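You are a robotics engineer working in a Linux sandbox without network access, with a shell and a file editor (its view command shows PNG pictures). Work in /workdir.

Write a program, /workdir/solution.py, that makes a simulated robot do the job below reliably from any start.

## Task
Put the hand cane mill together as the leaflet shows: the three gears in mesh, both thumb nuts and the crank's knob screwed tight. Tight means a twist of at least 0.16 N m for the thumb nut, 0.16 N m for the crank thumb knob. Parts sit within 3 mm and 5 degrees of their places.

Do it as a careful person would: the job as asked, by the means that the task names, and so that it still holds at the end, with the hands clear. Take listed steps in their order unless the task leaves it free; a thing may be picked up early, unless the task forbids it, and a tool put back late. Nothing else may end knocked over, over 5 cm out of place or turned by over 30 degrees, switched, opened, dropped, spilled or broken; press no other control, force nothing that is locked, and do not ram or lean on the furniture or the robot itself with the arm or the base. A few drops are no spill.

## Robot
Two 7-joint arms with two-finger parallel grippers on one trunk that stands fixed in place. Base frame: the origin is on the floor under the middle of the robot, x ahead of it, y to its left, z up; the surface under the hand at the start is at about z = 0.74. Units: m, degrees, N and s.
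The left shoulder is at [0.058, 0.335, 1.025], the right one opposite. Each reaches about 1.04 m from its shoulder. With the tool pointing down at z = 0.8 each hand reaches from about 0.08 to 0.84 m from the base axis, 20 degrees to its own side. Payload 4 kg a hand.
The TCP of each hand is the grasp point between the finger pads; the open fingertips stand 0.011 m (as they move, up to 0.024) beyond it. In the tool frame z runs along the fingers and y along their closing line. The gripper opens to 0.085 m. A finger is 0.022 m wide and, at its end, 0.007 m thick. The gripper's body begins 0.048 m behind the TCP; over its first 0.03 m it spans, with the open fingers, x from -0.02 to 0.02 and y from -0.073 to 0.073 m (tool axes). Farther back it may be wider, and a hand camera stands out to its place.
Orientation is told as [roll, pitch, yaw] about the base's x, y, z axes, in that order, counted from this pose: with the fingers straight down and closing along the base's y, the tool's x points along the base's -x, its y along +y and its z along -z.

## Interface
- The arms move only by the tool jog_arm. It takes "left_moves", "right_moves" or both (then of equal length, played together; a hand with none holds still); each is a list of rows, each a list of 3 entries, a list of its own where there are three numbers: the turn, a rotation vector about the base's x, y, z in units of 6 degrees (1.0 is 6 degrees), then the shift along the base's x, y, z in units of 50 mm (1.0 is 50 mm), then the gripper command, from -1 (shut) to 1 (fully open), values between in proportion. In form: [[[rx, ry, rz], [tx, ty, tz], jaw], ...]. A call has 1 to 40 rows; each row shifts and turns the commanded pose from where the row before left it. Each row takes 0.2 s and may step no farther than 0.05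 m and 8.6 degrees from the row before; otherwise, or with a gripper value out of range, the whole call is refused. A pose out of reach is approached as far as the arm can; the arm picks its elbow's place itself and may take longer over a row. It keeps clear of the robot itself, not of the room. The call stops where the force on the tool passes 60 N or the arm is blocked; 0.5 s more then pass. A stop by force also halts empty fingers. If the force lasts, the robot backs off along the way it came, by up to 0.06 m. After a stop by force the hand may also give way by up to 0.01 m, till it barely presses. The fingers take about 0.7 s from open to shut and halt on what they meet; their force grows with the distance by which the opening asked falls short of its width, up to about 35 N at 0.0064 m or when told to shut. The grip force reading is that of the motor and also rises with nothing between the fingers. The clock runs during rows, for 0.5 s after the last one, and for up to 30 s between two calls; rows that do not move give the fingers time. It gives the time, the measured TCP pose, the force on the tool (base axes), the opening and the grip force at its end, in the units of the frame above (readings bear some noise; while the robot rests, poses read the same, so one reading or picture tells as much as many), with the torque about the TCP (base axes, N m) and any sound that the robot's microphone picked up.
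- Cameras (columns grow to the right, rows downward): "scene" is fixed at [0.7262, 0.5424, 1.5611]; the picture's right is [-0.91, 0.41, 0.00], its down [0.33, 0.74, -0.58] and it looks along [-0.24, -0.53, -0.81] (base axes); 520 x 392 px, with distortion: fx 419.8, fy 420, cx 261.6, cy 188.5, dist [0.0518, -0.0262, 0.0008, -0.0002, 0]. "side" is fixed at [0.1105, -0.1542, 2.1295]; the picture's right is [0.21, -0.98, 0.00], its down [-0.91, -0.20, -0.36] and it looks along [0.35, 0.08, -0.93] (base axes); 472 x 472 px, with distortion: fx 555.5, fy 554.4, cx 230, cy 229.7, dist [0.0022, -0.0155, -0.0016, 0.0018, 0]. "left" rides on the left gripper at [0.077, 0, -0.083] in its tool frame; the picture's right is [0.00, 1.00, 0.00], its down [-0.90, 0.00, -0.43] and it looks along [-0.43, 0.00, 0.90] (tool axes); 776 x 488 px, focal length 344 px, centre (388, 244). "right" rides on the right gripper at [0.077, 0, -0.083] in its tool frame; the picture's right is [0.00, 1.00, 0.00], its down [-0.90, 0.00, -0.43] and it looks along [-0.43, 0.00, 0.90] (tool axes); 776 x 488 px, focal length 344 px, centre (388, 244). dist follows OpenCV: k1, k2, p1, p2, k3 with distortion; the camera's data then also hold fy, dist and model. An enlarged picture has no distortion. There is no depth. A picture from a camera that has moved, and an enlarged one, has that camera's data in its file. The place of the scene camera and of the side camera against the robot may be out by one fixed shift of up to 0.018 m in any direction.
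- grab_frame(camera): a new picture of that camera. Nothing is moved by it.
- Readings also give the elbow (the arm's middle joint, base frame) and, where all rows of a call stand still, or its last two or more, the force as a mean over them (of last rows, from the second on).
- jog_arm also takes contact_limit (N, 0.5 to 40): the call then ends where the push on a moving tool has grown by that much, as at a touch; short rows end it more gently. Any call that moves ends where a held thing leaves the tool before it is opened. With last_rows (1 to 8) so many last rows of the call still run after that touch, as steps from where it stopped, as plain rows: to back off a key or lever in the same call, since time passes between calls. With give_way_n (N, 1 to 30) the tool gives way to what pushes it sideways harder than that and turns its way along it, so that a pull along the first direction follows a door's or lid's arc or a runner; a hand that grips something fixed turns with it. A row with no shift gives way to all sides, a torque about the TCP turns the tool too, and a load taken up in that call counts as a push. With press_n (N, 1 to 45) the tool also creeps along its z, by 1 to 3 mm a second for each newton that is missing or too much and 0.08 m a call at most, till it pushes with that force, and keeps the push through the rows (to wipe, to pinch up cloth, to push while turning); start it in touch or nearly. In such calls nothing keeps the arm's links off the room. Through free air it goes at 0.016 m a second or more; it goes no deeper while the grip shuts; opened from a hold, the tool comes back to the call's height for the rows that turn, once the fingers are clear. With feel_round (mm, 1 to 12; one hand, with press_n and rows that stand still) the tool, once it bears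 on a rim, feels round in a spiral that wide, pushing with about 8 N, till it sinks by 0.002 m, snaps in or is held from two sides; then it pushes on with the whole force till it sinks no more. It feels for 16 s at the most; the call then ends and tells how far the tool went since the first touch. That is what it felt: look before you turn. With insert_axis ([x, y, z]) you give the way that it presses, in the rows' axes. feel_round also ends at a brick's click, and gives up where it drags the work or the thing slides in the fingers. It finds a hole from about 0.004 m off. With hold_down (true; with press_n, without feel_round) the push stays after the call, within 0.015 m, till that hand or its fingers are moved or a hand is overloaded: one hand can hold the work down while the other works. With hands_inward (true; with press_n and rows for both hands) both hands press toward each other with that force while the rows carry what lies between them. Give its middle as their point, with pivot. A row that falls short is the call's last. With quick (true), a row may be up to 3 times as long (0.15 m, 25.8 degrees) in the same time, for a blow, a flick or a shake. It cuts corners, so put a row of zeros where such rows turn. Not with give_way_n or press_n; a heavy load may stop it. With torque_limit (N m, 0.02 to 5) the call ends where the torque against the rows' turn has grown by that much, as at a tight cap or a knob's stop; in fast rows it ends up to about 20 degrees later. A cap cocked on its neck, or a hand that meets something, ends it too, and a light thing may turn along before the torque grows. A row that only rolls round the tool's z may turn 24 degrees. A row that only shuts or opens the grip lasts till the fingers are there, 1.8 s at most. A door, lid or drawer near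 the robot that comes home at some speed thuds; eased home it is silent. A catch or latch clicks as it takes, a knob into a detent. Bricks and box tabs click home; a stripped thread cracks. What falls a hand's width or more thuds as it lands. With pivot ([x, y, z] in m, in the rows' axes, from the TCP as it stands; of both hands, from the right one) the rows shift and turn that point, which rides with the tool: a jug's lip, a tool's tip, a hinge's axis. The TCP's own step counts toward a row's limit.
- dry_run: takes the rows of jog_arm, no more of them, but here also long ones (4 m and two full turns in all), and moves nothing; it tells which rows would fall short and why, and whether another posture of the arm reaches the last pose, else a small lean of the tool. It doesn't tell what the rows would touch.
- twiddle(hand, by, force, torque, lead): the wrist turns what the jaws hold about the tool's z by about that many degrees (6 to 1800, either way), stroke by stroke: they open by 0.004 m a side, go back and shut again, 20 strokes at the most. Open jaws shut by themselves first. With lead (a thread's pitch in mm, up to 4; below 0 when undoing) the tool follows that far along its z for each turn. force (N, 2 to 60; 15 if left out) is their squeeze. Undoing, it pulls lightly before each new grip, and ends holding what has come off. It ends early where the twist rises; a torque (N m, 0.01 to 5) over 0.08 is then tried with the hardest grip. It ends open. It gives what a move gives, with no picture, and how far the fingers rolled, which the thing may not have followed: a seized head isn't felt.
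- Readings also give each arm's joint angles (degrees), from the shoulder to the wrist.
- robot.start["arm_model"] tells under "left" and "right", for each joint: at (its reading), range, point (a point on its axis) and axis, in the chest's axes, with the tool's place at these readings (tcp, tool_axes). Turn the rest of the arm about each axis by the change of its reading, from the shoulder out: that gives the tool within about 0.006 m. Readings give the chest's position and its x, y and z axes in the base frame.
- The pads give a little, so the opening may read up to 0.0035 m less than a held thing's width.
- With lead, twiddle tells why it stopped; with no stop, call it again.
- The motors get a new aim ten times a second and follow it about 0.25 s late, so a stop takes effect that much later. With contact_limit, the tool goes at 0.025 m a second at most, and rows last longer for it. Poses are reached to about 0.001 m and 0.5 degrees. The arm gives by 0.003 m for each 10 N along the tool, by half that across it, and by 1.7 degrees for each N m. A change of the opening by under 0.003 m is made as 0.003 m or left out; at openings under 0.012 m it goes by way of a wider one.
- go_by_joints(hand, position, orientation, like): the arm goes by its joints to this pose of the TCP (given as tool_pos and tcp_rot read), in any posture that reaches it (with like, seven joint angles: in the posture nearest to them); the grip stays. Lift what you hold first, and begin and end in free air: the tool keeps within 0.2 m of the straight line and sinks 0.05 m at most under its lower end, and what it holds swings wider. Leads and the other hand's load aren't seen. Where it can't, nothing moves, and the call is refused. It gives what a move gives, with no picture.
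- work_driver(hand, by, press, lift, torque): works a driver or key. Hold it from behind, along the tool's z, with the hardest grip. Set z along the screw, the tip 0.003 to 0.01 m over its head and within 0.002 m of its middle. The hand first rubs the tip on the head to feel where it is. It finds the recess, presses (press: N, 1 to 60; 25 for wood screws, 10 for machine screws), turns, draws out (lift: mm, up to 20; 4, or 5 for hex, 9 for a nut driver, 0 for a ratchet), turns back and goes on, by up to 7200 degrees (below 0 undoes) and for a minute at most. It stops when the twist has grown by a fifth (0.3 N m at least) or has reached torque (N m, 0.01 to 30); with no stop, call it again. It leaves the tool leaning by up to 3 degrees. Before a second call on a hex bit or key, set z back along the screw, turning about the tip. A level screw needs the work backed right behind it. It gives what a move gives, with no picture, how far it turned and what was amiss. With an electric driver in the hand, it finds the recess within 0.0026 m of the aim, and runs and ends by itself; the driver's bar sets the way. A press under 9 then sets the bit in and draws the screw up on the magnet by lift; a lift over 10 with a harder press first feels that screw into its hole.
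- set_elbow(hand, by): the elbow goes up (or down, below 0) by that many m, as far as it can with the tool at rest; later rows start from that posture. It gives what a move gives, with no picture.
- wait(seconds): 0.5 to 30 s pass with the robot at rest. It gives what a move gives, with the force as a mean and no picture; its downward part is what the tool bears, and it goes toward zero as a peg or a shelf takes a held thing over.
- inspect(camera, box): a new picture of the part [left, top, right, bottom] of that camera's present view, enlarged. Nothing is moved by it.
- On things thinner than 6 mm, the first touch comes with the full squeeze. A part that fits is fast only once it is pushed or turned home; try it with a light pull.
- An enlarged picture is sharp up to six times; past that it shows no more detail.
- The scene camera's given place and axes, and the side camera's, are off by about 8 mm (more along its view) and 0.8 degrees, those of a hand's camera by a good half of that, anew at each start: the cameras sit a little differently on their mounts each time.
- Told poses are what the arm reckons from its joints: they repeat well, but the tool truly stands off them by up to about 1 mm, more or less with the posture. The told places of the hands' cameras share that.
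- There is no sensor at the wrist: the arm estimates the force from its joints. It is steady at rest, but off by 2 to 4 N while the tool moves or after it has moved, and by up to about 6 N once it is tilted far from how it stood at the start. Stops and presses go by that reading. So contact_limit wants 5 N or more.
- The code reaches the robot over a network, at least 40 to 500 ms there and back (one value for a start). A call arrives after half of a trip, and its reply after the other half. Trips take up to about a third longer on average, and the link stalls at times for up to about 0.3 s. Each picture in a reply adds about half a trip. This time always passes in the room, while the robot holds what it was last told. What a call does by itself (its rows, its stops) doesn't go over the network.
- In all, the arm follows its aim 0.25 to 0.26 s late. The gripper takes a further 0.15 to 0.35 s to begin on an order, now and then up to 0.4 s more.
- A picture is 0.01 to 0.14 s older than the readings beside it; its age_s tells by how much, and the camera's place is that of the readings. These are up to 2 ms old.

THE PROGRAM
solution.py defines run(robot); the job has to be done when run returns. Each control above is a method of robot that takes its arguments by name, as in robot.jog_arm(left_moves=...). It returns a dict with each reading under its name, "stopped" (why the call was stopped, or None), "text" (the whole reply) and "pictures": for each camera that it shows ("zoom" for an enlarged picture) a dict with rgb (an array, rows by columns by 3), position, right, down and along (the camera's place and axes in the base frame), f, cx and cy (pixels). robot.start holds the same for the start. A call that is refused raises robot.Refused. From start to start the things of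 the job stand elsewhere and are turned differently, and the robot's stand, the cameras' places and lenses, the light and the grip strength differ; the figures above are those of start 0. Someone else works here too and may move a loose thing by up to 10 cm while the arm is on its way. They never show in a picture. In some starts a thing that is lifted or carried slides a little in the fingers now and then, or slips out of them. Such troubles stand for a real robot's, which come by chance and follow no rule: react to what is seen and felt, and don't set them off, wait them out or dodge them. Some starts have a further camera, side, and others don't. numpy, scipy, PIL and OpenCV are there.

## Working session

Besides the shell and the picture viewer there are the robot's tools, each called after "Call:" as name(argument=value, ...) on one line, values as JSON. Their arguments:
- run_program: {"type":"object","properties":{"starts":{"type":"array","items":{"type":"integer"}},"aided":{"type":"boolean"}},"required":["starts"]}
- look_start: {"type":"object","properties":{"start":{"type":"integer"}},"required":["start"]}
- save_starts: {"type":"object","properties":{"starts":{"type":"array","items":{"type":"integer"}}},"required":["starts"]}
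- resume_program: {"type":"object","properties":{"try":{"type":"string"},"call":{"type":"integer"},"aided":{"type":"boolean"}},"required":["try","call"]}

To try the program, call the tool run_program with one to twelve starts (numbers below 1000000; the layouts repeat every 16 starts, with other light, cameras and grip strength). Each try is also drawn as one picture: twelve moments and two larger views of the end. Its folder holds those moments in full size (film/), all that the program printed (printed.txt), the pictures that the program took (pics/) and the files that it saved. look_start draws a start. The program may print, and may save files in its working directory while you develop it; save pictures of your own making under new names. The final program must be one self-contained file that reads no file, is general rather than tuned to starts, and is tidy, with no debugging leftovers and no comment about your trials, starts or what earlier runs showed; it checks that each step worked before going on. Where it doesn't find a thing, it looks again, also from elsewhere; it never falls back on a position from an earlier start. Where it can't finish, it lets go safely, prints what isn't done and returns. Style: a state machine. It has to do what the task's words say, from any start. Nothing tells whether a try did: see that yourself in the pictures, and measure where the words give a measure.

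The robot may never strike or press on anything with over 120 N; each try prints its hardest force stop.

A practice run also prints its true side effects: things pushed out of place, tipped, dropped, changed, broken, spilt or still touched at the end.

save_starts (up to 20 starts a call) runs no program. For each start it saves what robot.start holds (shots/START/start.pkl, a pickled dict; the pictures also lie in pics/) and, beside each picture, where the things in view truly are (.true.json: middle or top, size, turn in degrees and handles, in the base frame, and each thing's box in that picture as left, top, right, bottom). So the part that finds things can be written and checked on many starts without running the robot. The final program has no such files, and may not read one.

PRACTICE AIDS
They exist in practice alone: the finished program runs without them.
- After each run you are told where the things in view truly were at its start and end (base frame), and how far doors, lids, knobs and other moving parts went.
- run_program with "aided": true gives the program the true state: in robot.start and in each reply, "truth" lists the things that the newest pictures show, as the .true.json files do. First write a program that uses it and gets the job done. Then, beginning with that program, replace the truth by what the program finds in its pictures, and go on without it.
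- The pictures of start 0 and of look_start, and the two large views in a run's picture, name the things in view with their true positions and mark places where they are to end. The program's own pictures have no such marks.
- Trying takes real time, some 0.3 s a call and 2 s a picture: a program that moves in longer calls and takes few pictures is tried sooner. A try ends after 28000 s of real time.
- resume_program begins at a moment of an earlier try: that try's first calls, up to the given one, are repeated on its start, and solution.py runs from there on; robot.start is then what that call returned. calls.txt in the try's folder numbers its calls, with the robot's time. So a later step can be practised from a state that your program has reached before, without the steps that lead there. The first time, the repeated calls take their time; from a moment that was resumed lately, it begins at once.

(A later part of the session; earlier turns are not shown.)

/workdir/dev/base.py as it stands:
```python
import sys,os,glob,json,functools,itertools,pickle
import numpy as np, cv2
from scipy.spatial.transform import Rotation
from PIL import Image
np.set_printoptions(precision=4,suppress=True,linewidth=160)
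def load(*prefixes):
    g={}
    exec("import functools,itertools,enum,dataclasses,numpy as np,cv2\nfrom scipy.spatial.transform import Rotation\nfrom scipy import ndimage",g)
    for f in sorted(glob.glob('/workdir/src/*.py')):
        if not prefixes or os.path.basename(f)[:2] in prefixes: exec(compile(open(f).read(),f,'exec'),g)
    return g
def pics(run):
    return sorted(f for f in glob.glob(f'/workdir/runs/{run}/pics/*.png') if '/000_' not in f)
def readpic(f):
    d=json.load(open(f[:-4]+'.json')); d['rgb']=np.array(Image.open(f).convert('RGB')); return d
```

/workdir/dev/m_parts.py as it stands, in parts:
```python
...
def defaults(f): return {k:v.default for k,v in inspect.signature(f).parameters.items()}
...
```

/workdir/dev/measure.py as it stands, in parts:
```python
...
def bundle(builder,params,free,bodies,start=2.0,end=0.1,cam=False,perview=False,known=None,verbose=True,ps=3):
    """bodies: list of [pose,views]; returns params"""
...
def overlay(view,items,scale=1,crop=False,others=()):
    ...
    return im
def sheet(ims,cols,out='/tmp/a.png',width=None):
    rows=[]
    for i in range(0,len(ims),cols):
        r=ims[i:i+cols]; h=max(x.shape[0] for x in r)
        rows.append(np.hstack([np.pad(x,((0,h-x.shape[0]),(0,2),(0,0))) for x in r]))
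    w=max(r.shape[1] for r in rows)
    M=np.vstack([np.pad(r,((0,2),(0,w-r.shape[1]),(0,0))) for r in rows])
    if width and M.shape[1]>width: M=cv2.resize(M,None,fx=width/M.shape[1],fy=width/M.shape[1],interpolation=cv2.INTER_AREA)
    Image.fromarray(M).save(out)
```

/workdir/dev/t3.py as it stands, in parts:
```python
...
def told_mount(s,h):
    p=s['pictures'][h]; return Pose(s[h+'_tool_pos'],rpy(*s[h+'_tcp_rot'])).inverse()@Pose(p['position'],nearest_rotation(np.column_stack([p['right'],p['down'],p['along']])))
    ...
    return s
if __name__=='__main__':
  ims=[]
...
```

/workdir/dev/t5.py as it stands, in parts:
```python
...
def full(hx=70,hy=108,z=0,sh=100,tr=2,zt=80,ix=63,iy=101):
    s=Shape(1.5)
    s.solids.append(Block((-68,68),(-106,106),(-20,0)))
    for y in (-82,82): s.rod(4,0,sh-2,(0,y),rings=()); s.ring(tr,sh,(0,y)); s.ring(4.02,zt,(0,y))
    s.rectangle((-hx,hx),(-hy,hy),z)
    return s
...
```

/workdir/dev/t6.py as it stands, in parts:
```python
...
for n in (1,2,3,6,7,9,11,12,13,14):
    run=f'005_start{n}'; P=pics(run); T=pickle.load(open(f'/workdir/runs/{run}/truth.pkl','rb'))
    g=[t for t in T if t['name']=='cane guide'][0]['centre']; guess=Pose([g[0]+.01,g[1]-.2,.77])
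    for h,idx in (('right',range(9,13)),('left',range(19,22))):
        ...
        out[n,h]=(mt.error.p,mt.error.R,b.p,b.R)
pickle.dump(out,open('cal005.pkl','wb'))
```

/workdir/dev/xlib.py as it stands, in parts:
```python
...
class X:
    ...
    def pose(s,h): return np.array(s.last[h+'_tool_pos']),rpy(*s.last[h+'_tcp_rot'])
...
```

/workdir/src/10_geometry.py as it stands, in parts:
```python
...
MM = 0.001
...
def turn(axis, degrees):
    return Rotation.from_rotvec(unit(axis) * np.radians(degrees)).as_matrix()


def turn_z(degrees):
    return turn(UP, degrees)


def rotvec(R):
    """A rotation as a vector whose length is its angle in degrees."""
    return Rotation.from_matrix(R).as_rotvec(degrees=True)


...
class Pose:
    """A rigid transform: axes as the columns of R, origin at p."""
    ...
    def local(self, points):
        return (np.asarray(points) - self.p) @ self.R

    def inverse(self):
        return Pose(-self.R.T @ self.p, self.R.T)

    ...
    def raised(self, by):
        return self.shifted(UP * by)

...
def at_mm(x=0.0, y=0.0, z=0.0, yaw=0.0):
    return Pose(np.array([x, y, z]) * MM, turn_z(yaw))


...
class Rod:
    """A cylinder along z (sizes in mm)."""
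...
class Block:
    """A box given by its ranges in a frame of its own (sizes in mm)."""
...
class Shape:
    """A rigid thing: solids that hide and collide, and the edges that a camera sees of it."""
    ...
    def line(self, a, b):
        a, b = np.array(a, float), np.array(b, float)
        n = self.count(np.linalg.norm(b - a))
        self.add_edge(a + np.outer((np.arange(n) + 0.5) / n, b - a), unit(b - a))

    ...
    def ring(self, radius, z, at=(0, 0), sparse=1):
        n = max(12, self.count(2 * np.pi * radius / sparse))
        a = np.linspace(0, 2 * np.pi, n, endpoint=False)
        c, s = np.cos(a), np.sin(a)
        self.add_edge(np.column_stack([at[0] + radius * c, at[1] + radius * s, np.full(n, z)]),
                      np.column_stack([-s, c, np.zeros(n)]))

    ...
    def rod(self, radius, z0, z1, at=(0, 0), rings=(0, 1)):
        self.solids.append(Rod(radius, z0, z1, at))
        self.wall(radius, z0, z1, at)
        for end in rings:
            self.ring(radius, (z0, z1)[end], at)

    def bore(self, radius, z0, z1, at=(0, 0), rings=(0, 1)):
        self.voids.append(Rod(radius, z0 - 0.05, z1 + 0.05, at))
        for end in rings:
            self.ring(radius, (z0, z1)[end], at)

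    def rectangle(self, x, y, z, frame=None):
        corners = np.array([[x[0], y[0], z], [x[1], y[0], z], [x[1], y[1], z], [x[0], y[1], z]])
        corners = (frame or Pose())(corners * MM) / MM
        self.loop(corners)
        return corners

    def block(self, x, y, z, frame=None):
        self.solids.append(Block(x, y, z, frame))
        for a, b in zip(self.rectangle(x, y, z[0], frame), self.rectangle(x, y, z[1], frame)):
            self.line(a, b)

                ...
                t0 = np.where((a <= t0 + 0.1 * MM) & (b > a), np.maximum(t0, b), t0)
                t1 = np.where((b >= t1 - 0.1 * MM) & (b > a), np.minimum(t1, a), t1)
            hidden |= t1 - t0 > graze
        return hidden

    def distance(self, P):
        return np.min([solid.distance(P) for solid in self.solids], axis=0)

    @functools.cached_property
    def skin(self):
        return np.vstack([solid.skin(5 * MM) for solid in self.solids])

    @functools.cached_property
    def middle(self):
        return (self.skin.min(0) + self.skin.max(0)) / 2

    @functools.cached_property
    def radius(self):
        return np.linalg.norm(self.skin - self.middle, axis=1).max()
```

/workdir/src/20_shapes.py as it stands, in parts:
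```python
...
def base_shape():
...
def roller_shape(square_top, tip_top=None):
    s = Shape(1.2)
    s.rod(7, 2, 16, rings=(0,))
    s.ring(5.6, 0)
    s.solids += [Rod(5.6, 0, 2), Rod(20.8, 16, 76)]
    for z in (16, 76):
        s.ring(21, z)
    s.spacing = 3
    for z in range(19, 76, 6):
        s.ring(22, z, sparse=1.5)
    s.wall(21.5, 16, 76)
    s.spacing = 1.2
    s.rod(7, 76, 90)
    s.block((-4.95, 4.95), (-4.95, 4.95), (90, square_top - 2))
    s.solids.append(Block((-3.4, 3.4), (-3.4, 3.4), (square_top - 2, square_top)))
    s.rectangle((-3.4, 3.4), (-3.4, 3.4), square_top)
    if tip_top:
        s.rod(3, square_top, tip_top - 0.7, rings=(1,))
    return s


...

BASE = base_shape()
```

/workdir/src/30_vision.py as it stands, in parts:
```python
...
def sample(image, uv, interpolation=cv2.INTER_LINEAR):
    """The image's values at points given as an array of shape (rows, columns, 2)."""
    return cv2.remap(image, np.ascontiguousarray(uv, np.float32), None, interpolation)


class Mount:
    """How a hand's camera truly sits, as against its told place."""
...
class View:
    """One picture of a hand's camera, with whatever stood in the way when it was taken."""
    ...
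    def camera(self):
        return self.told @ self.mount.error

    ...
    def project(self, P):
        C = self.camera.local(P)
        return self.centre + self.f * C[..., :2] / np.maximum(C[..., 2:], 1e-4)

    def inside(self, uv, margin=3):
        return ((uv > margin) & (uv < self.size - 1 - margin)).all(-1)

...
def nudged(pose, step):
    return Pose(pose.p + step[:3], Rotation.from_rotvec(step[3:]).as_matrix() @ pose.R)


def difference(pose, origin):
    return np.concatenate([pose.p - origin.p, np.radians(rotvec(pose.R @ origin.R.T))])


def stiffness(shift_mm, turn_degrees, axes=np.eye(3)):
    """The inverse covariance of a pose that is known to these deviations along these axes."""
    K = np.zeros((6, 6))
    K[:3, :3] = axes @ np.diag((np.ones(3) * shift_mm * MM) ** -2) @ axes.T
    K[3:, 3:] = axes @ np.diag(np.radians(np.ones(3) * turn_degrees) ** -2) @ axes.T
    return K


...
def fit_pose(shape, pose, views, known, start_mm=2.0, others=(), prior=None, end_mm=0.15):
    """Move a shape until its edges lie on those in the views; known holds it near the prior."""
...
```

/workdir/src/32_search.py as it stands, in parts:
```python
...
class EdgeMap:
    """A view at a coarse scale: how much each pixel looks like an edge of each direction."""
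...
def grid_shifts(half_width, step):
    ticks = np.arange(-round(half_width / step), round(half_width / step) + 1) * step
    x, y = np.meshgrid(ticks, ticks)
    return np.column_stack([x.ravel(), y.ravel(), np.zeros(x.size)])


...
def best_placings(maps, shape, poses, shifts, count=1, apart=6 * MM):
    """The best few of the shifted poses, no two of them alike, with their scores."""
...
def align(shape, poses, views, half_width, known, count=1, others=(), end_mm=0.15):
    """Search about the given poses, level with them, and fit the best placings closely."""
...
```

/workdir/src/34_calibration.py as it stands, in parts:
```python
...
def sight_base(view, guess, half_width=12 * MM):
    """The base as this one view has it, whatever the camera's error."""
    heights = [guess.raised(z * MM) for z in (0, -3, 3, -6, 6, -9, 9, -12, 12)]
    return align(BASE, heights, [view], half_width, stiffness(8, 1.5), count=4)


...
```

```bash
cd /workdir/dev; cat > cal005.py <<'EOF'
from measure import *
def calib(n):
    run=f'005_start{n}'; P=pics(run); T=pickle.load(open(f'/workdir/runs/{run}/truth.pkl','rb'))
    g=[t for t in T if t['name']=='cane guide'][0]['centre']; guess=Pose([g[0]+.01,g[1]-.2,.77])
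    M={'right':Mount(),'left':Mount()}; rel=[]
    for h,idx in (('right',range(9,13)),('left',range(19,22))):
        for k in idx:
            v=View(readpic(P[k]),M[h]); rel.append((h,v.told,v.camera.inverse()@sight_base(v,guess).pose))
    noise=np.repeat([.4*MM,np.radians(.12)],3); spread=np.tile(np.repeat([5*MM,np.radians(.6)],3),2)
    def un(x): return {'right':nudged(Pose(),x[:6]),'left':nudged(Pose(),x[6:12])},Pose([x[12],x[13],.7697],turn_z(x[14]))
    def res(x):
        e,b=un(x); return np.concatenate([difference(t@e[h]@s,b)/noise for h,t,s in rel]+[x[:12]/spread])
    r=least_squares(res,np.r_[np.zeros(12),guess.p[:2],0],loss='soft_l1',x_scale='jac'); e,b=un(r.x)
    return {h:(e[h].p,e[h].R) for h in e},(b.p,b.R)
def load005(n):
    C=pickle.load(open('/workdir/dev/cal005.pkl','rb'))[n]; M={}
    for h in C[0]: M[h]=Mount(); M[h].error=Pose(*C[0][h])
    V=[View(readpic(f),M['right' if k<13 else 'left']) for k,f in enumerate(pics(f'005_start{n}'))]
    return V,Pose(*C[1]),pickle.load(open(f'/workdir/runs/005_start{n}/truth.pkl','rb'))
if __name__=='__main__':
    pickle.dump({n:calib(n) for n in (1,2,3,6,7,9,11,12,13,14)},open('cal005.pkl','wb'))
EOF
python3 cal005.py; cat > t8.py <<'EOF'
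from cal005 import *
import sys
n=int(sys.argv[1]); z=float(sys.argv[2]); V,b,T=load005(n)
S=1.6; xs=np.arange(260,-200,-1/S); ys=np.arange(440,-520,-1/S)
X,Y=np.meshgrid(xs,ys,indexing='ij'); P=b(np.stack([X,Y,np.full_like(X,z)],-1)*MM)
out=np.zeros(X.shape+(3,),np.uint8); best=np.full(X.shape,1e9)
for k in list(range(9))+list(range(13,19)):
    v=V[k]; uv=v.project(P); c=v.camera.p; d=np.linalg.norm(P[...,:2]-c[:2],axis=-1)
    ok=v.inside(uv)&~((uv[...,1]>270)&(np.abs(uv[...,0]-388)<30+(uv[...,1]-270)*1.5))&(d<best)
    out[ok]=sample(v.rgb,uv)[ok]; best[ok]=d[ok]
for x in range(-200,261,50):
    r=int((260-x)*S); cv2.line(out,(0,r),(out.shape[1],r),(255,0,255),1) if 0 else None
    cv2.putText(out,str(x),(0,r+4),0,.45,(255,255,0),1)
    for y in range(-500,441,50): cv2.circle(out,(int((440-y)*S),r),1,(255,0,255),-1)
for y in range(-500,441,50): cv2.putText(out,str(y),(int((440-y)*S)-14,12),0,.45,(255,255,0),1)
Image.fromarray(out).save('/tmp/a.png'); print(b.p,b.yaw)
EOF
python3 t8.py 9 -21.7
```

```text
[ 0.6293 -0.1787  0.7697] 0.04501995821497218
```

View /tmp/a.png

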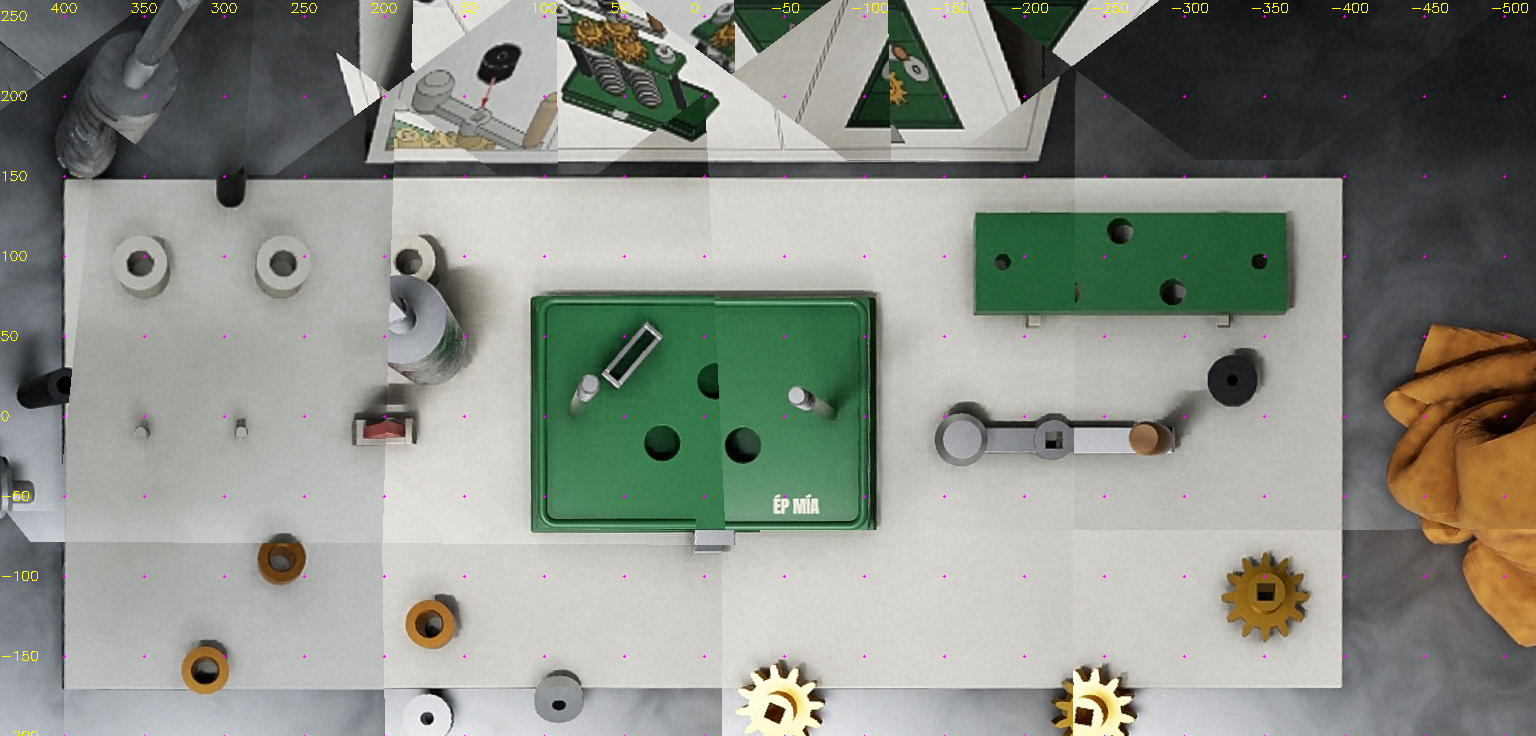

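```bash
cd /workdir/dev; cat > t9.py <<'EOF'
from cal005 import *
from m_parts import defaults
ims=[]
def fx(x=90,y0=175,dy=85,R=16,r=7.8,h=14,px=-10,py=285,pd=60,pr=3.5,ph=14):
    s=Shape(1.5)
    for k in range(3): s.rod(R,-22,h-22,(x,y0+k*dy)); s.bore(r,-22,h-22,(x,y0+k*dy),rings=(1,))
    for k in range(2): s.rod(pr,-22,ph-22,(px,py+k*pd))
    return s
def board(x0=-170,x1=150,y0=-400,y1=400):
    s=Shape(5); s.rectangle((x0,x1),(y0,y1),-22); s.solids.append(Block((x0,x1),(y0,y1),(-30,-22))); return s
for n in (9,2,11):
    V,b,T=load005(n)
    p=bundle(fx,defaults(fx),list(defaults(fx)),[[b,V[13:22]]],start=3,end=.3,known=stiffness(.01,.01),ps=6)
    q=bundle(board,defaults(board),list(defaults(board)),[[b,V[:19]]],start=3,end=.5,known=stiffness(.01,.01))
    if n==9: ims+=[overlay(V[k],[(fx(**p),b)],1.3,True) for k in (14,17)]
for n in (9,13):
    V,b,T=load005(n); ims+=[V[k].rgb for k in (21,)]
sheet(ims,2,width=1500)
EOF
python3 t9.py | grep -v "^pose"
```

```text
x=89.43(0.08) y0=180.02(0.09) dy=84.98(0.06) R=15.92(0.05) r=7.67(0.07) h=16.37(0.12) px=-11.73(0.27) py=285.61(0.22) pd=60.18(0.29) pr=0.00(0.12) ph=13.44(0.89)
support [0.3  0.49 0.45 0.65 0.25 0.06 0.19]
x0=-170.39(0.04) x1=148.95(0.04) y0=-398.39(0.06) y1=399.69(0.04)
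support [0.35 0.45 0.91 0.93 0.67 0.34 0.48 0.61 0.86 0.67 0.54 0.58 0.59 0.41 0.55 0.8  0.78 0.59 0.36]
x=90.92(0.08) y0=179.82(0.06) dy=84.76(0.06) R=15.83(0.04) r=7.54(0.08) h=16.56(0.08) px=-9.50(0.27) py=286.17(0.23) pd=60.50(0.39) pr=0.80(0.14) ph=13.00(0.82)
support [0.13 0.35 0.28 0.64 0.32 0.07 0.39]
x0=-170.82(0.04) x1=149.35(0.04) y0=-398.93(0.06) y1=399.83(0.05)
support [0.29 0.61 0.48 0.78 0.68 0.4  0.29 0.42 0.36 0.64 0.41 0.49 0.49 0.36 0.63 0.54 0.61 0.4  0.37]
x=89.69(0.07) y0=179.22(0.05) dy=84.84(0.05) R=15.86(0.04) r=7.56(0.07) h=16.74(0.06) px=-10.41(0.24) py=286.76(0.28) pd=60.53(0.39) pr=2.15(0.17) ph=12.23(0.62)
support [0.2  0.55 0.24 0.62 0.33 0.06 0.67]
x0=-170.22(0.04) x1=149.12(0.04) y0=-399.07(0.06) y1=398.66(0.04)
support [0.42 0.61 0.95 0.81 0.55 0.48 0.43 0.55 0.8  0.46 0.96 0.65 0.5  0.26 0.64 0.62 0.73 0.5  0.31]
```

```bash
cd /workdir/dev; cat > t10.py <<'EOF'
from cal005 import *
def fx():
    s=Shape(1.5)
    for k in range(3): s.rod(16,-22,-5.5,(90,180+k*85)); s.bore(7.6,-22,-5.5,(90,180+k*85),rings=(1,))
    for k in range(2): s.rod(4,-22,-8,(-10,290+k*60))
    s.block((-19,-1),(179,221),(-22,-8))
    for y in (-205,-325): s.block((55,125),(y-4,y+4),(-22,-14))
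    return s
ims=[]
V,b,T=load005(9)
for k,c in ((17,(-10,200,-10)),(13,(-10,320,-10)),(16,(-10,200,-10)),(14,(-10,320,-10)),(2,(70,-265,-10)),(4,(70,-265,-10))):
    v=V[k]; u=v.project(b(np.array(c)*MM)); im=overlay(v,[(fx(),b)],3); x,y=(u*3).astype(int); x=np.clip(x,250,im.shape[1]-250); y=np.clip(y,170,im.shape[0]-170); ims.append(im[y-170:y+170,x-250:x+250])
sheet(ims,3,width=1500)
EOF
python3 t10.py; cd ..; cp /tmp/a.png /tmp/b.png; python3 - <<'EOF'
from PIL import Image
ims=[Image.open(f'/workdir/shots/{n}/pics/000_scene.png').convert('RGB') for n in (13,9,5)]
M=Image.new('RGB',(520*3,392))
for k,i in enumerate(ims): M.paste(i,(520*k,0))
M.save('/tmp/a.png')
EOF
```

```text
(no output)
```

View /tmp/b.png

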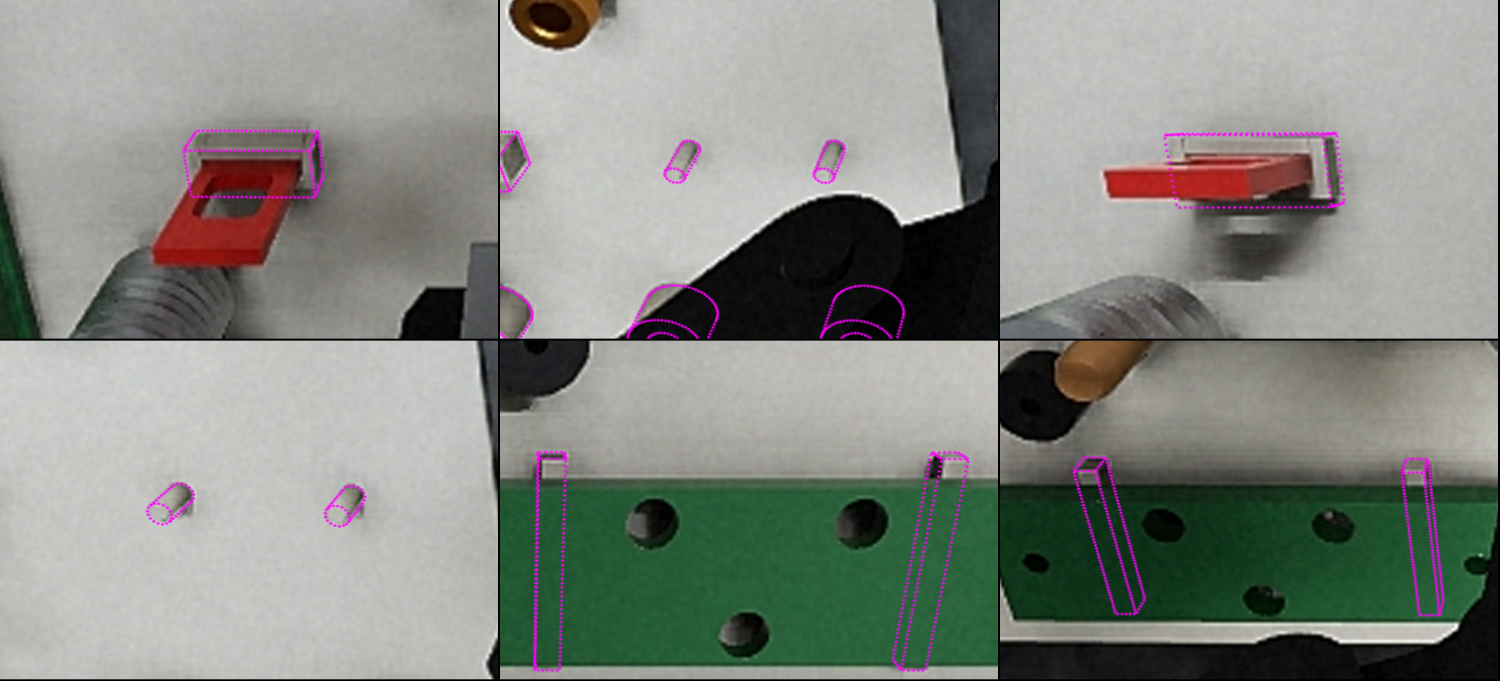

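View /tmp/a.png

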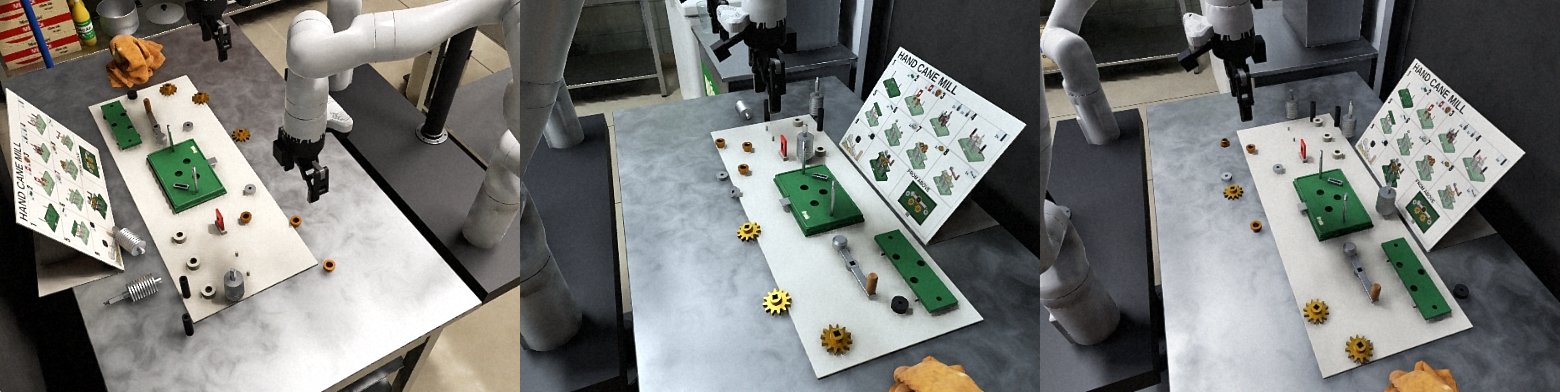

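```bash
cd /workdir/dev; cat > t11.py <<'EOF'
from cal005 import *
from m_parts import defaults
def leaf(w=211,h=297,a=50,z=0):
    s=Shape(5); fr=Pose([0,0,z*MM],turn([0,1,0],-a)); s.rectangle((0,h),(-w,w),0,fr); s.solids.append(Block((0,h),(-w,w),(-3,0),fr)); return s
ims=[]
for n in (9,13,1,2,3,6,7,11,12,14):
    V,b,T=load005(n); vs=[V[k] for k in (2,3,7,8,12,15,16,19,20,21)]
    maps=[EdgeMap(v,.35,2.5*MM) for v in vs]; best=None
    for a in (40,45,50,55,60,65):
        r=best_placings(maps,leaf(a=a),[b@at_mm(180,0,-30,y) for y in range(-20,21,2)],grid_shifts(.08,.005))[0]
        if best is None or r[0]>best[0]: best=(r[0],r[1],a)
    B=[[best[1],vs]]
    p=bundle(leaf,{**defaults(leaf),'a':best[2]},['w','a','h','z'],B,start=5,end=.6,known=stiffness((10,10,.01),(.01,.01,3)),verbose=False,ps=10)
    q=b.inverse()@B[0][0]; print(n,round(best[0],2),{k:round(float(v),1) for k,v in p.items()},np.round(q.p*1000),round(q.yaw,1))
    if n in (9,13): ims+=[overlay(vs[k],[(leaf(**p),B[0][0])],.65) for k in (3,6,8)]
sheet(ims,3)
EOF
python3 t11.py
```

```text
9 0.3 {'w': 209.8, 'h': 297.0, 'a': 53.8, 'z': 7.0} [150.   0. -30.] 0.1
13 0.26 {'w': 210.9, 'h': 297.0, 'a': 34.0, 'z': 6.6} [150.  33. -30.] -0.2
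1 0.17 {'w': 208.5, 'h': 297.0, 'a': 37.0, 'z': 5.7} [151.  36. -30.] -0.1
2 0.29 {'w': 210.2, 'h': 297.0, 'a': 59.9, 'z': 4.3} [162.   0. -30.] -0.3
3 0.33 {'w': 210.8, 'h': 297.0, 'a': 55.2, 'z': 6.0} [151.   0. -30.] -0.2
6 0.31 {'w': 210.2, 'h': 297.0, 'a': 53.9, 'z': 6.5} [150.  -0. -30.] -0.2
7 0.32 {'w': 210.1, 'h': 297.0, 'a': 56.0, 'z': 5.4} [152.   2. -30.] 0.0
11 0.27 {'w': 209.4, 'h': 297.0, 'a': 61.7, 'z': 3.1} [158.  -2. -30.] 1.6
12 0.24 {'w': 211.0, 'h': 297.0, 'a': 60.2, 'z': 4.1} [162.   1. -30.] -0.2
14 0.29 {'w': 210.1, 'h': 297.0, 'a': 52.4, 'z': 6.5} [150.   1. -30.] -0.2
```

View /tmp/a.png

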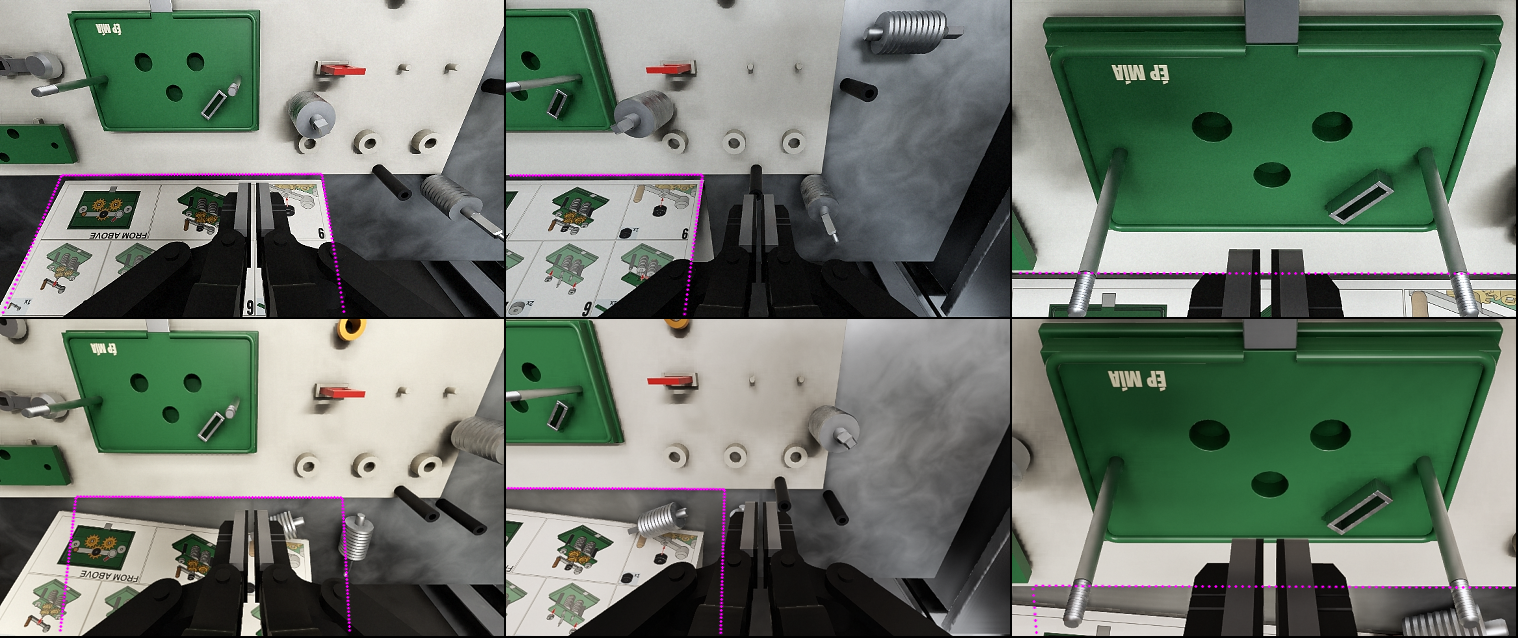

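```bash
cd /workdir/dev; cat > t12.py <<'EOF'
from cal005 import *
from m_parts import defaults
def lr(zj=90,sq=4.95,zs=119,top=121,tq=3.5,th=3,tt=133.5,z1=76,z0=16):
    s=Shape(1.0); s.rod(7,2,z0); s.ring(5.6,0); s.solids+=[Rod(5.6,0,2),Rod(20.8,16,76)]; s.ring(21,z0); s.ring(21,z1)
    for z in range(19,76,6): s.ring(22,z,sparse=2)
    s.rod(7,z1,zj); s.block((-sq,sq),(-sq,sq),(zj,zs)); s.rectangle((-tq,tq),(-tq,tq),top); s.solids.append(Block((-tq,tq),(-tq,tq),(zs,top)))
    s.rod(th,top,tt,rings=(1,)); return s
ims=[]
for n in (2,3,7,9,11,13,14):
    V,b,T=load005(n); ly=[t for t in T if 60<t['tilt']<100 and t['centre'][1]>-.1]
    for i,t in enumerate(ly):
        print(n,t['name'],t['centre'],{k:t[k] for k in t if k not in('name','centre','box','size')})
        if t['name']!='long roller': continue
        vs=V[22+2*i:24+2*i]; S=lr(); c=np.array(t['centre'])
        poses=[]
        for y in range(0,360,4):
            for sp in (0,22,45,67):
                R=turn_z(y)@turn([0,1,0],90)@turn_z(sp); poses.append(Pose(c-R@[0,0,.067],R))
        f=align(S,poses,vs,.004,stiffness(5,10),4); B=[[f.pose,vs]]
        p=bundle(lr,defaults(lr),list(defaults(lr)),B,start=1.5,end=.15,perview=True)
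        ims.append(overlay(vs[0],[(lr(**p),B[0][0])],1.3,True))
sheet(ims,3,width=1500)
EOF
python3 t12.py
```

```text
2 long roller [0.601, 0.083, 0.77] {'yaw': 99.0, 'tilt': 90, 'foot_top_z': [0.745, 0.795]}
zj=90.19(0.11) sq=4.83(0.03) zs=120.55(0.12) top=120.55(0.12) tq=4.83(0.11) th=2.82(0.08) tt=133.09(0.24) z1=76.04(0.06) z0=16.01(0.10)
support [0.63 0.61]
pose [667.7773  94.2566 769.7284] yaw 101.75 tilt 89.67
3 short roller [0.679, 0.131, 0.77] {'yaw': -156.0, 'tilt': 90, 'foot_top_z': [0.739, 0.801]}
7 short roller [0.742, 0.201, 0.762] {'yaw': 180.0, 'tilt': 90, 'foot_top_z': [0.736, 0.788]}
9 short roller [0.583, 0.299, 0.762] {'yaw': -179.0, 'tilt': 90, 'foot_top_z': [0.732, 0.791]}
11 short roller [0.731, 0.277, 0.762] {'yaw': -7.0, 'tilt': 90, 'foot_top_z': [0.737, 0.787]}
13 long roller [0.868, 0.093, 0.762] {'yaw': 90.0, 'tilt': 90, 'foot_top_z': [0.731, 0.793]}
zj=89.65(0.22) sq=4.88(0.06) zs=120.43(0.26) top=121.44(2.34) tq=4.04(1.89) th=3.01(0.12) tt=132.13(0.38) z1=75.98(0.09) z0=15.96(0.05)
support [0.76 0.73]
pose [802.396   92.6562 761.6784] yaw 90.22 tilt 90.37
13 short roller [0.832, -0.047, 0.762] {'yaw': 22.0, 'tilt': 90, 'foot_top_z': [0.732, 0.791]}
14 long roller [0.622, 0.213, 0.77] {'yaw': 68.0, 'tilt': 90, 'foot_top_z': [0.745, 0.795]}
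zj=90.35(0.09) sq=4.85(0.03) zs=119.00(3.00) top=120.84(0.13) tq=5.16(0.22) th=2.93(0.07) tt=132.71(0.18) z1=76.16(0.06) z0=16.09(0.08)
support [0.64 0.64]
pose [683.681 187.983 769.333] yaw -114.16 tilt 89.62
14 spacer sleeve [0.56, 0.269, 0.748] {'yaw': -84.0, 'tilt': 90, 'foot_top_z': [0.737, 0.76]}
```

View /tmp/a.png

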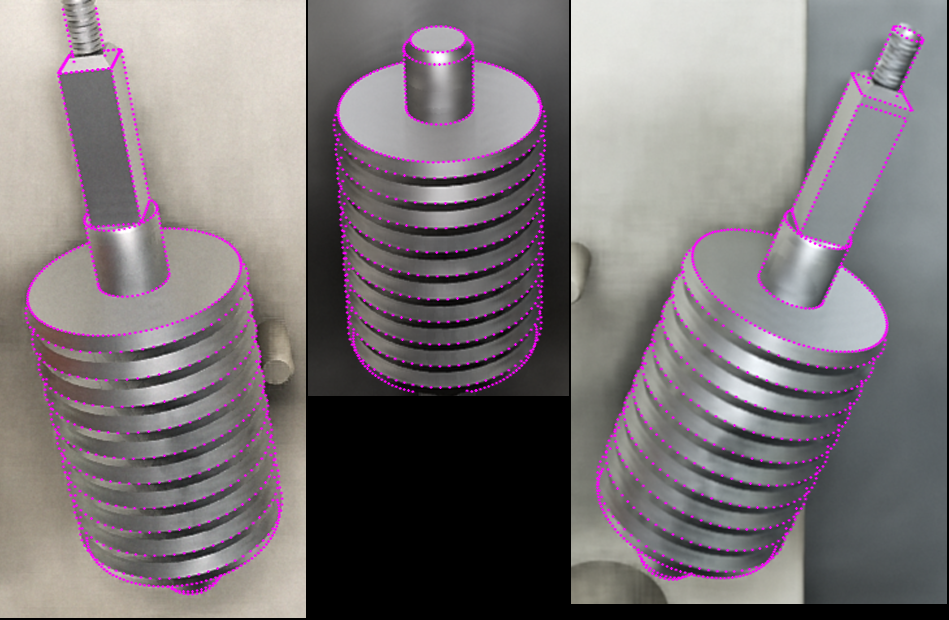

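```bash
cd /workdir
python3 - <<'EOF'
import re
p='/workdir/src/20_shapes.py'; s=open(p).read()
s=s.replace('s.block((-4.95, 4.95), (-4.95, 4.95), (90, square_top - 2))','s.block((-4.9, 4.9), (-4.9, 4.9), (90, square_top - 2))')
s=s.replace("        s.rod(3, square_top, tip_top - 0.7, rings=(1,))","        s.rod(2.9, square_top, tip_top, rings=())")
s=s.replace('''BASE = base_shape()
''','''def board_shape():
    s = Shape(5.0)
    s.block((-170.3, 149.2), (-399.5, 399.5), (-30, -22))
    return s


def fixtures_shape():
    """What the work board carries beside the base: stands, pegs, a holder and rails."""
    s = Shape(1.5)
    for y in (180, 265, 350):
        s.rod(16, -22, -5.5, (90, y))
        s.bore(7.6, -22, -5.5, (90, y), rings=(1,))
    for y in (290, 350):
        s.rod(4, -22, -8, (-10, y))
    s.block((-18, -2), (180, 220), (-22, -8))
    for y in (-205, -325):
        s.block((55, 125), (y - 4, y + 4), (-22, -14))
    return s


def table_shape():
    s = Shape()
    s.solids.append(Block((-500, 600), (-1000, 1000), (-80, -30)))
    return s


def leaflet_shape():
    s = Shape(5.0)
    lean = Pose((0, 0, 4 * MM), turn((0, 1, 0), -60))
    s.rectangle((0, 297), (-210, 210), 0, lean)
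    s.solids += [Block((0, 297), (-210, 210), (-4, 0), lean), Block((60, 200), (-210, 210), (0, 100))]
    return s


BASE = base_shape()
BOARD = board_shape()
FIXTURES = fixtures_shape()
TABLE = table_shape()
LEAFLET = leaflet_shape()
''')
open(p,'w').write(s)
p='/workdir/src/10_geometry.py'; s=open(p).read()
s=s.replace('''    @functools.cached_property
    def skin(self):
        return np.vstack([solid.skin(5 * MM) for solid in self.solids])

    @functools.cached_property
    def middle(self):
        return (self.skin.min(0) + self.skin.max(0)) / 2

    @functools.cached_property
    def radius(self):
        return np.linalg.norm(self.skin - self.middle, axis=1).max()
''','''    @functools.cached_property
    def skin(self):
        return np.vstack([solid.skin(5 * MM) for solid in self.solids])

    @functools.cached_property
    def hull(self):
        return np.vstack([solid.skin(60 * MM) for solid in self.solids])

    @functools.cached_property
    def middle(self):
        return (self.hull.min(0) + self.hull.max(0)) / 2

    @functools.cached_property
    def radius(self):
        return np.linalg.norm(self.hull - self.middle, axis=1).max()


class Assembly(Shape):
    """Shapes that stand fixed to one another, seen as one."""

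    def __init__(self, members):
        super().__init__()
        self.members = members

    def edges(self, eye):
        found = [(pose, *shape.edges(pose.local(eye))) for shape, pose in self.members]
        return (np.vstack([pose(points) for pose, points, _ in found]),
                np.vstack([tangents @ pose.R.T for pose, _, tangents in found]))

    def hides(self, P, eye):
        return np.any([shape.hides(pose.local(P), pose.local(eye)) for shape, pose in self.members], 0)

    @functools.cached_property
    def hull(self):
        return np.vstack([pose(shape.hull) for shape, pose in self.members])
''')
open(p,'w').write(s)
EOF
cat > src/22_gripper.py <<'EOF'
# ---------------------------------------------------------------- the gripper (sizes in mm)

DOWN = np.diag([-1.0, 1.0, -1.0])
FULL_OPENING = 85


def tip_reach(width):
    """How far the fingertips stand beyond the TCP at this opening."""
    return np.sqrt(57.15 ** 2 - (width / 2 - 5.5) ** 2) - 32.6


@functools.lru_cache(maxsize=None)
def fingers_shape(width):
    s, tip, half = Shape(), tip_reach(width), width / 2
    for side in (-1, 1):
        def across(inner, outer):
            return side * inner, side * outer
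        s.solids += [Block((-11, 11), across(half, half + 7.5), (tip - 37.5, tip)),
                     Block((-9, 9), across(half + 7.5, half + 13.5), (tip - 37.5, tip - 6)),
                     Block((-18, 18), across(half + 4, half + 32), (tip - 52, tip - 34)),
                     Block((-20, 20), across(half, half / 2 + 51), (tip - 70, tip - 52))]
    return s


@functools.lru_cache(maxsize=None)
def gripper_shape(width):
    s = Shape()
    body = [Block((-22, 22), (-73, 73), (-112, -50)), Rod(47, -355, -72),
            Block((30, 97), (-24, 24), (-140, -76)), Block((-57, -28), (-19, 19), (-120, -78)),
            Block((35, 82), (-47, 47), (-162, -136))]
    fingers = fingers_shape(width).solids
    s.solids = fingers + body
    s.skin = np.vstack([solid.skin((4 if k % 4 < 2 else 7) * MM) for k, solid in enumerate(fingers)]
                       + [solid.skin(14 * MM) for solid in body])
    return s


def pad_faces_shape(width):
    """The light sides of the two pads, which the hand's own camera sees."""
    s, tip = Shape(1.0), tip_reach(width)
    for side in (-1, 1):
        inner, outer = side * (width / 2 + 1.2), side * (width / 2 + 6.6)
        s.spacing = 1.0
        for y in (inner, outer):
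            s.line((11, y, tip - 36.5), (11, y, tip - 8))
        s.spacing = 0.2
        s.line((11, inner + side * 0.7, tip - 37.5), (11, outer - side * 0.7, tip - 37.5))
        s.solids.append(Block((-11, 10), (inner, outer), (tip - 37, tip - 1)))
    return s


EOF
cat > src/34_calibration.py <<'EOF'
# ---------------------------------------------------------------- calibrating a hand's camera

def sight_base(view, guess, half_width=12 * MM):
    """The base as this one view has it, whatever the camera's error."""
    heights = [guess.raised(z * MM) for z in (0, -3, 3, -6, 6, -9, 9, -12, 12)]
    return align(BASE, heights, [view], half_width, stiffness(8, 1.5), count=4)


def sight_pads(view, tool, width):
    """The tool as its own camera has it, found by the pads."""
    pads = pad_faces_shape(width)
    ticks = np.arange(-14, 14.1) * MM
    shifts = np.array(list(itertools.product(ticks, ticks[3:-3], ticks))) @ tool.R.T
    placings = best_placings([EdgeMap(view, 0.1, 0.4 * MM)], pads, [tool], shifts, 6, 1.5 * MM)
    fits = [fit_pose(pads, pose, [view], stiffness(5, 0.02), 0.8, end_mm=0.12) for _, pose in placings]
    return max(fits, key=lambda fit: fit.support)


def solve_mount(mount, sightings, guess, pads=None):
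    """Set the camera's error so that all views agree about the base and the pads.

    Returns the base and how badly they still disagree (about 1 when all is well).
    """
    relative = [(view.told, view.camera.inverse() @ pose) for view, pose in sightings]
    noise = np.repeat([0.5 * MM, np.radians(0.12)], 3)
    spread = np.repeat([5 * MM, np.radians(0.6)], 3)
    anchors = [(view.told, view.camera.local(seen.p), tool.p) for view, seen, tool in filter(None, [pads])]

    def unpack(x):
        return nudged(Pose(), x[:6]), Pose(x[6:9], turn_z(x[9]))

    def misses(x):
        error, base = unpack(x)
        gaps = [difference(told @ error @ seen, base) / noise for told, seen in relative]
        gaps += [((told @ error)(seen) - true) / (0.1 * MM) for told, seen, true in anchors]
        return np.concatenate(gaps + [x[:6] / spread])

    start = np.concatenate([np.zeros(6), guess.p, [guess.yaw]])
    best = least_squares(misses, start, loss="soft_l1", x_scale="jac")
    mount.error, base = unpack(best.x)
    return base, np.sqrt(np.mean(best.fun[:-6] ** 2))


EOF
cat > dev/t13.py <<'EOF'
from measure import *
from t3 import told_mount
import time
for n in (0,16,32):
    P=pics(f'004_start{n}'); mt=Mount(); guess=Pose([.678,-.13,.77])
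    s=pickle.load(open(f'/workdir/shots/{n}/start.pkl','rb')); tm=told_mount(s,'right')
    V=[View(readpic(f),mt) for f in P[:11]]
    S=[(v,sight_base(v,guess).pose) for v in V]
    b,r=solve_mount(mt,S,guess); print(n,'base only',np.round(mt.error.p*1000,2),np.round(rotvec(mt.error.R),2),np.round(b.p*1000,2),round(r,2))
    for k,w in ((11,85.05),(12,55.2),(13,30.35)):
        v=View(readpic(P[k]),mt); tool=v.told@tm.inverse(); t=time.time()
        f=sight_pads(v,tool,w); print('   pads',w,round(f.support,2),np.round(tool.local(f.pose.p)*1000,2),'%.1fs'%(time.time()-t))
EOF
cd dev; python3 t13.py
```

```text
0 base only [-1.29  0.7   6.62] [ 0.42 -0.59  0.05] [ 678.55 -131.94  770.21] 0.79
   pads 85.05 0.85 [ 0.14 -1.68 -0.31] 0.2s
   pads 55.2 0.82 [ 0.16 -1.68 -0.47] 0.1s
   pads 30.35 0.82 [ 0.15 -1.67 -0.53] 0.1s
16 base only [ 0.58 -2.3  -2.17] [ 0.36  0.16 -0.05] [ 676.99 -128.82  769.62] 0.83
   pads 85.05 0.93 [0.93 0.43 0.34] 0.1s
   pads 55.2 0.94 [0.99 0.42 0.14] 0.1s
   pads 30.35 0.9 [ 1.07  0.41 -0.01] 0.1s
32 base only [-3.86  0.27 -0.48] [-0.09  0.1  -0.01] [ 678.81 -130.32  769.83] 0.76
   pads 85.05 0.9 [-0.58 -0.59 -0.03] 0.1s
   pads 55.2 0.9 [-0.52 -0.54 -0.23] 0.1s
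   pads 30.35 0.9 [-0.47 -0.51 -0.35] 0.1s
```

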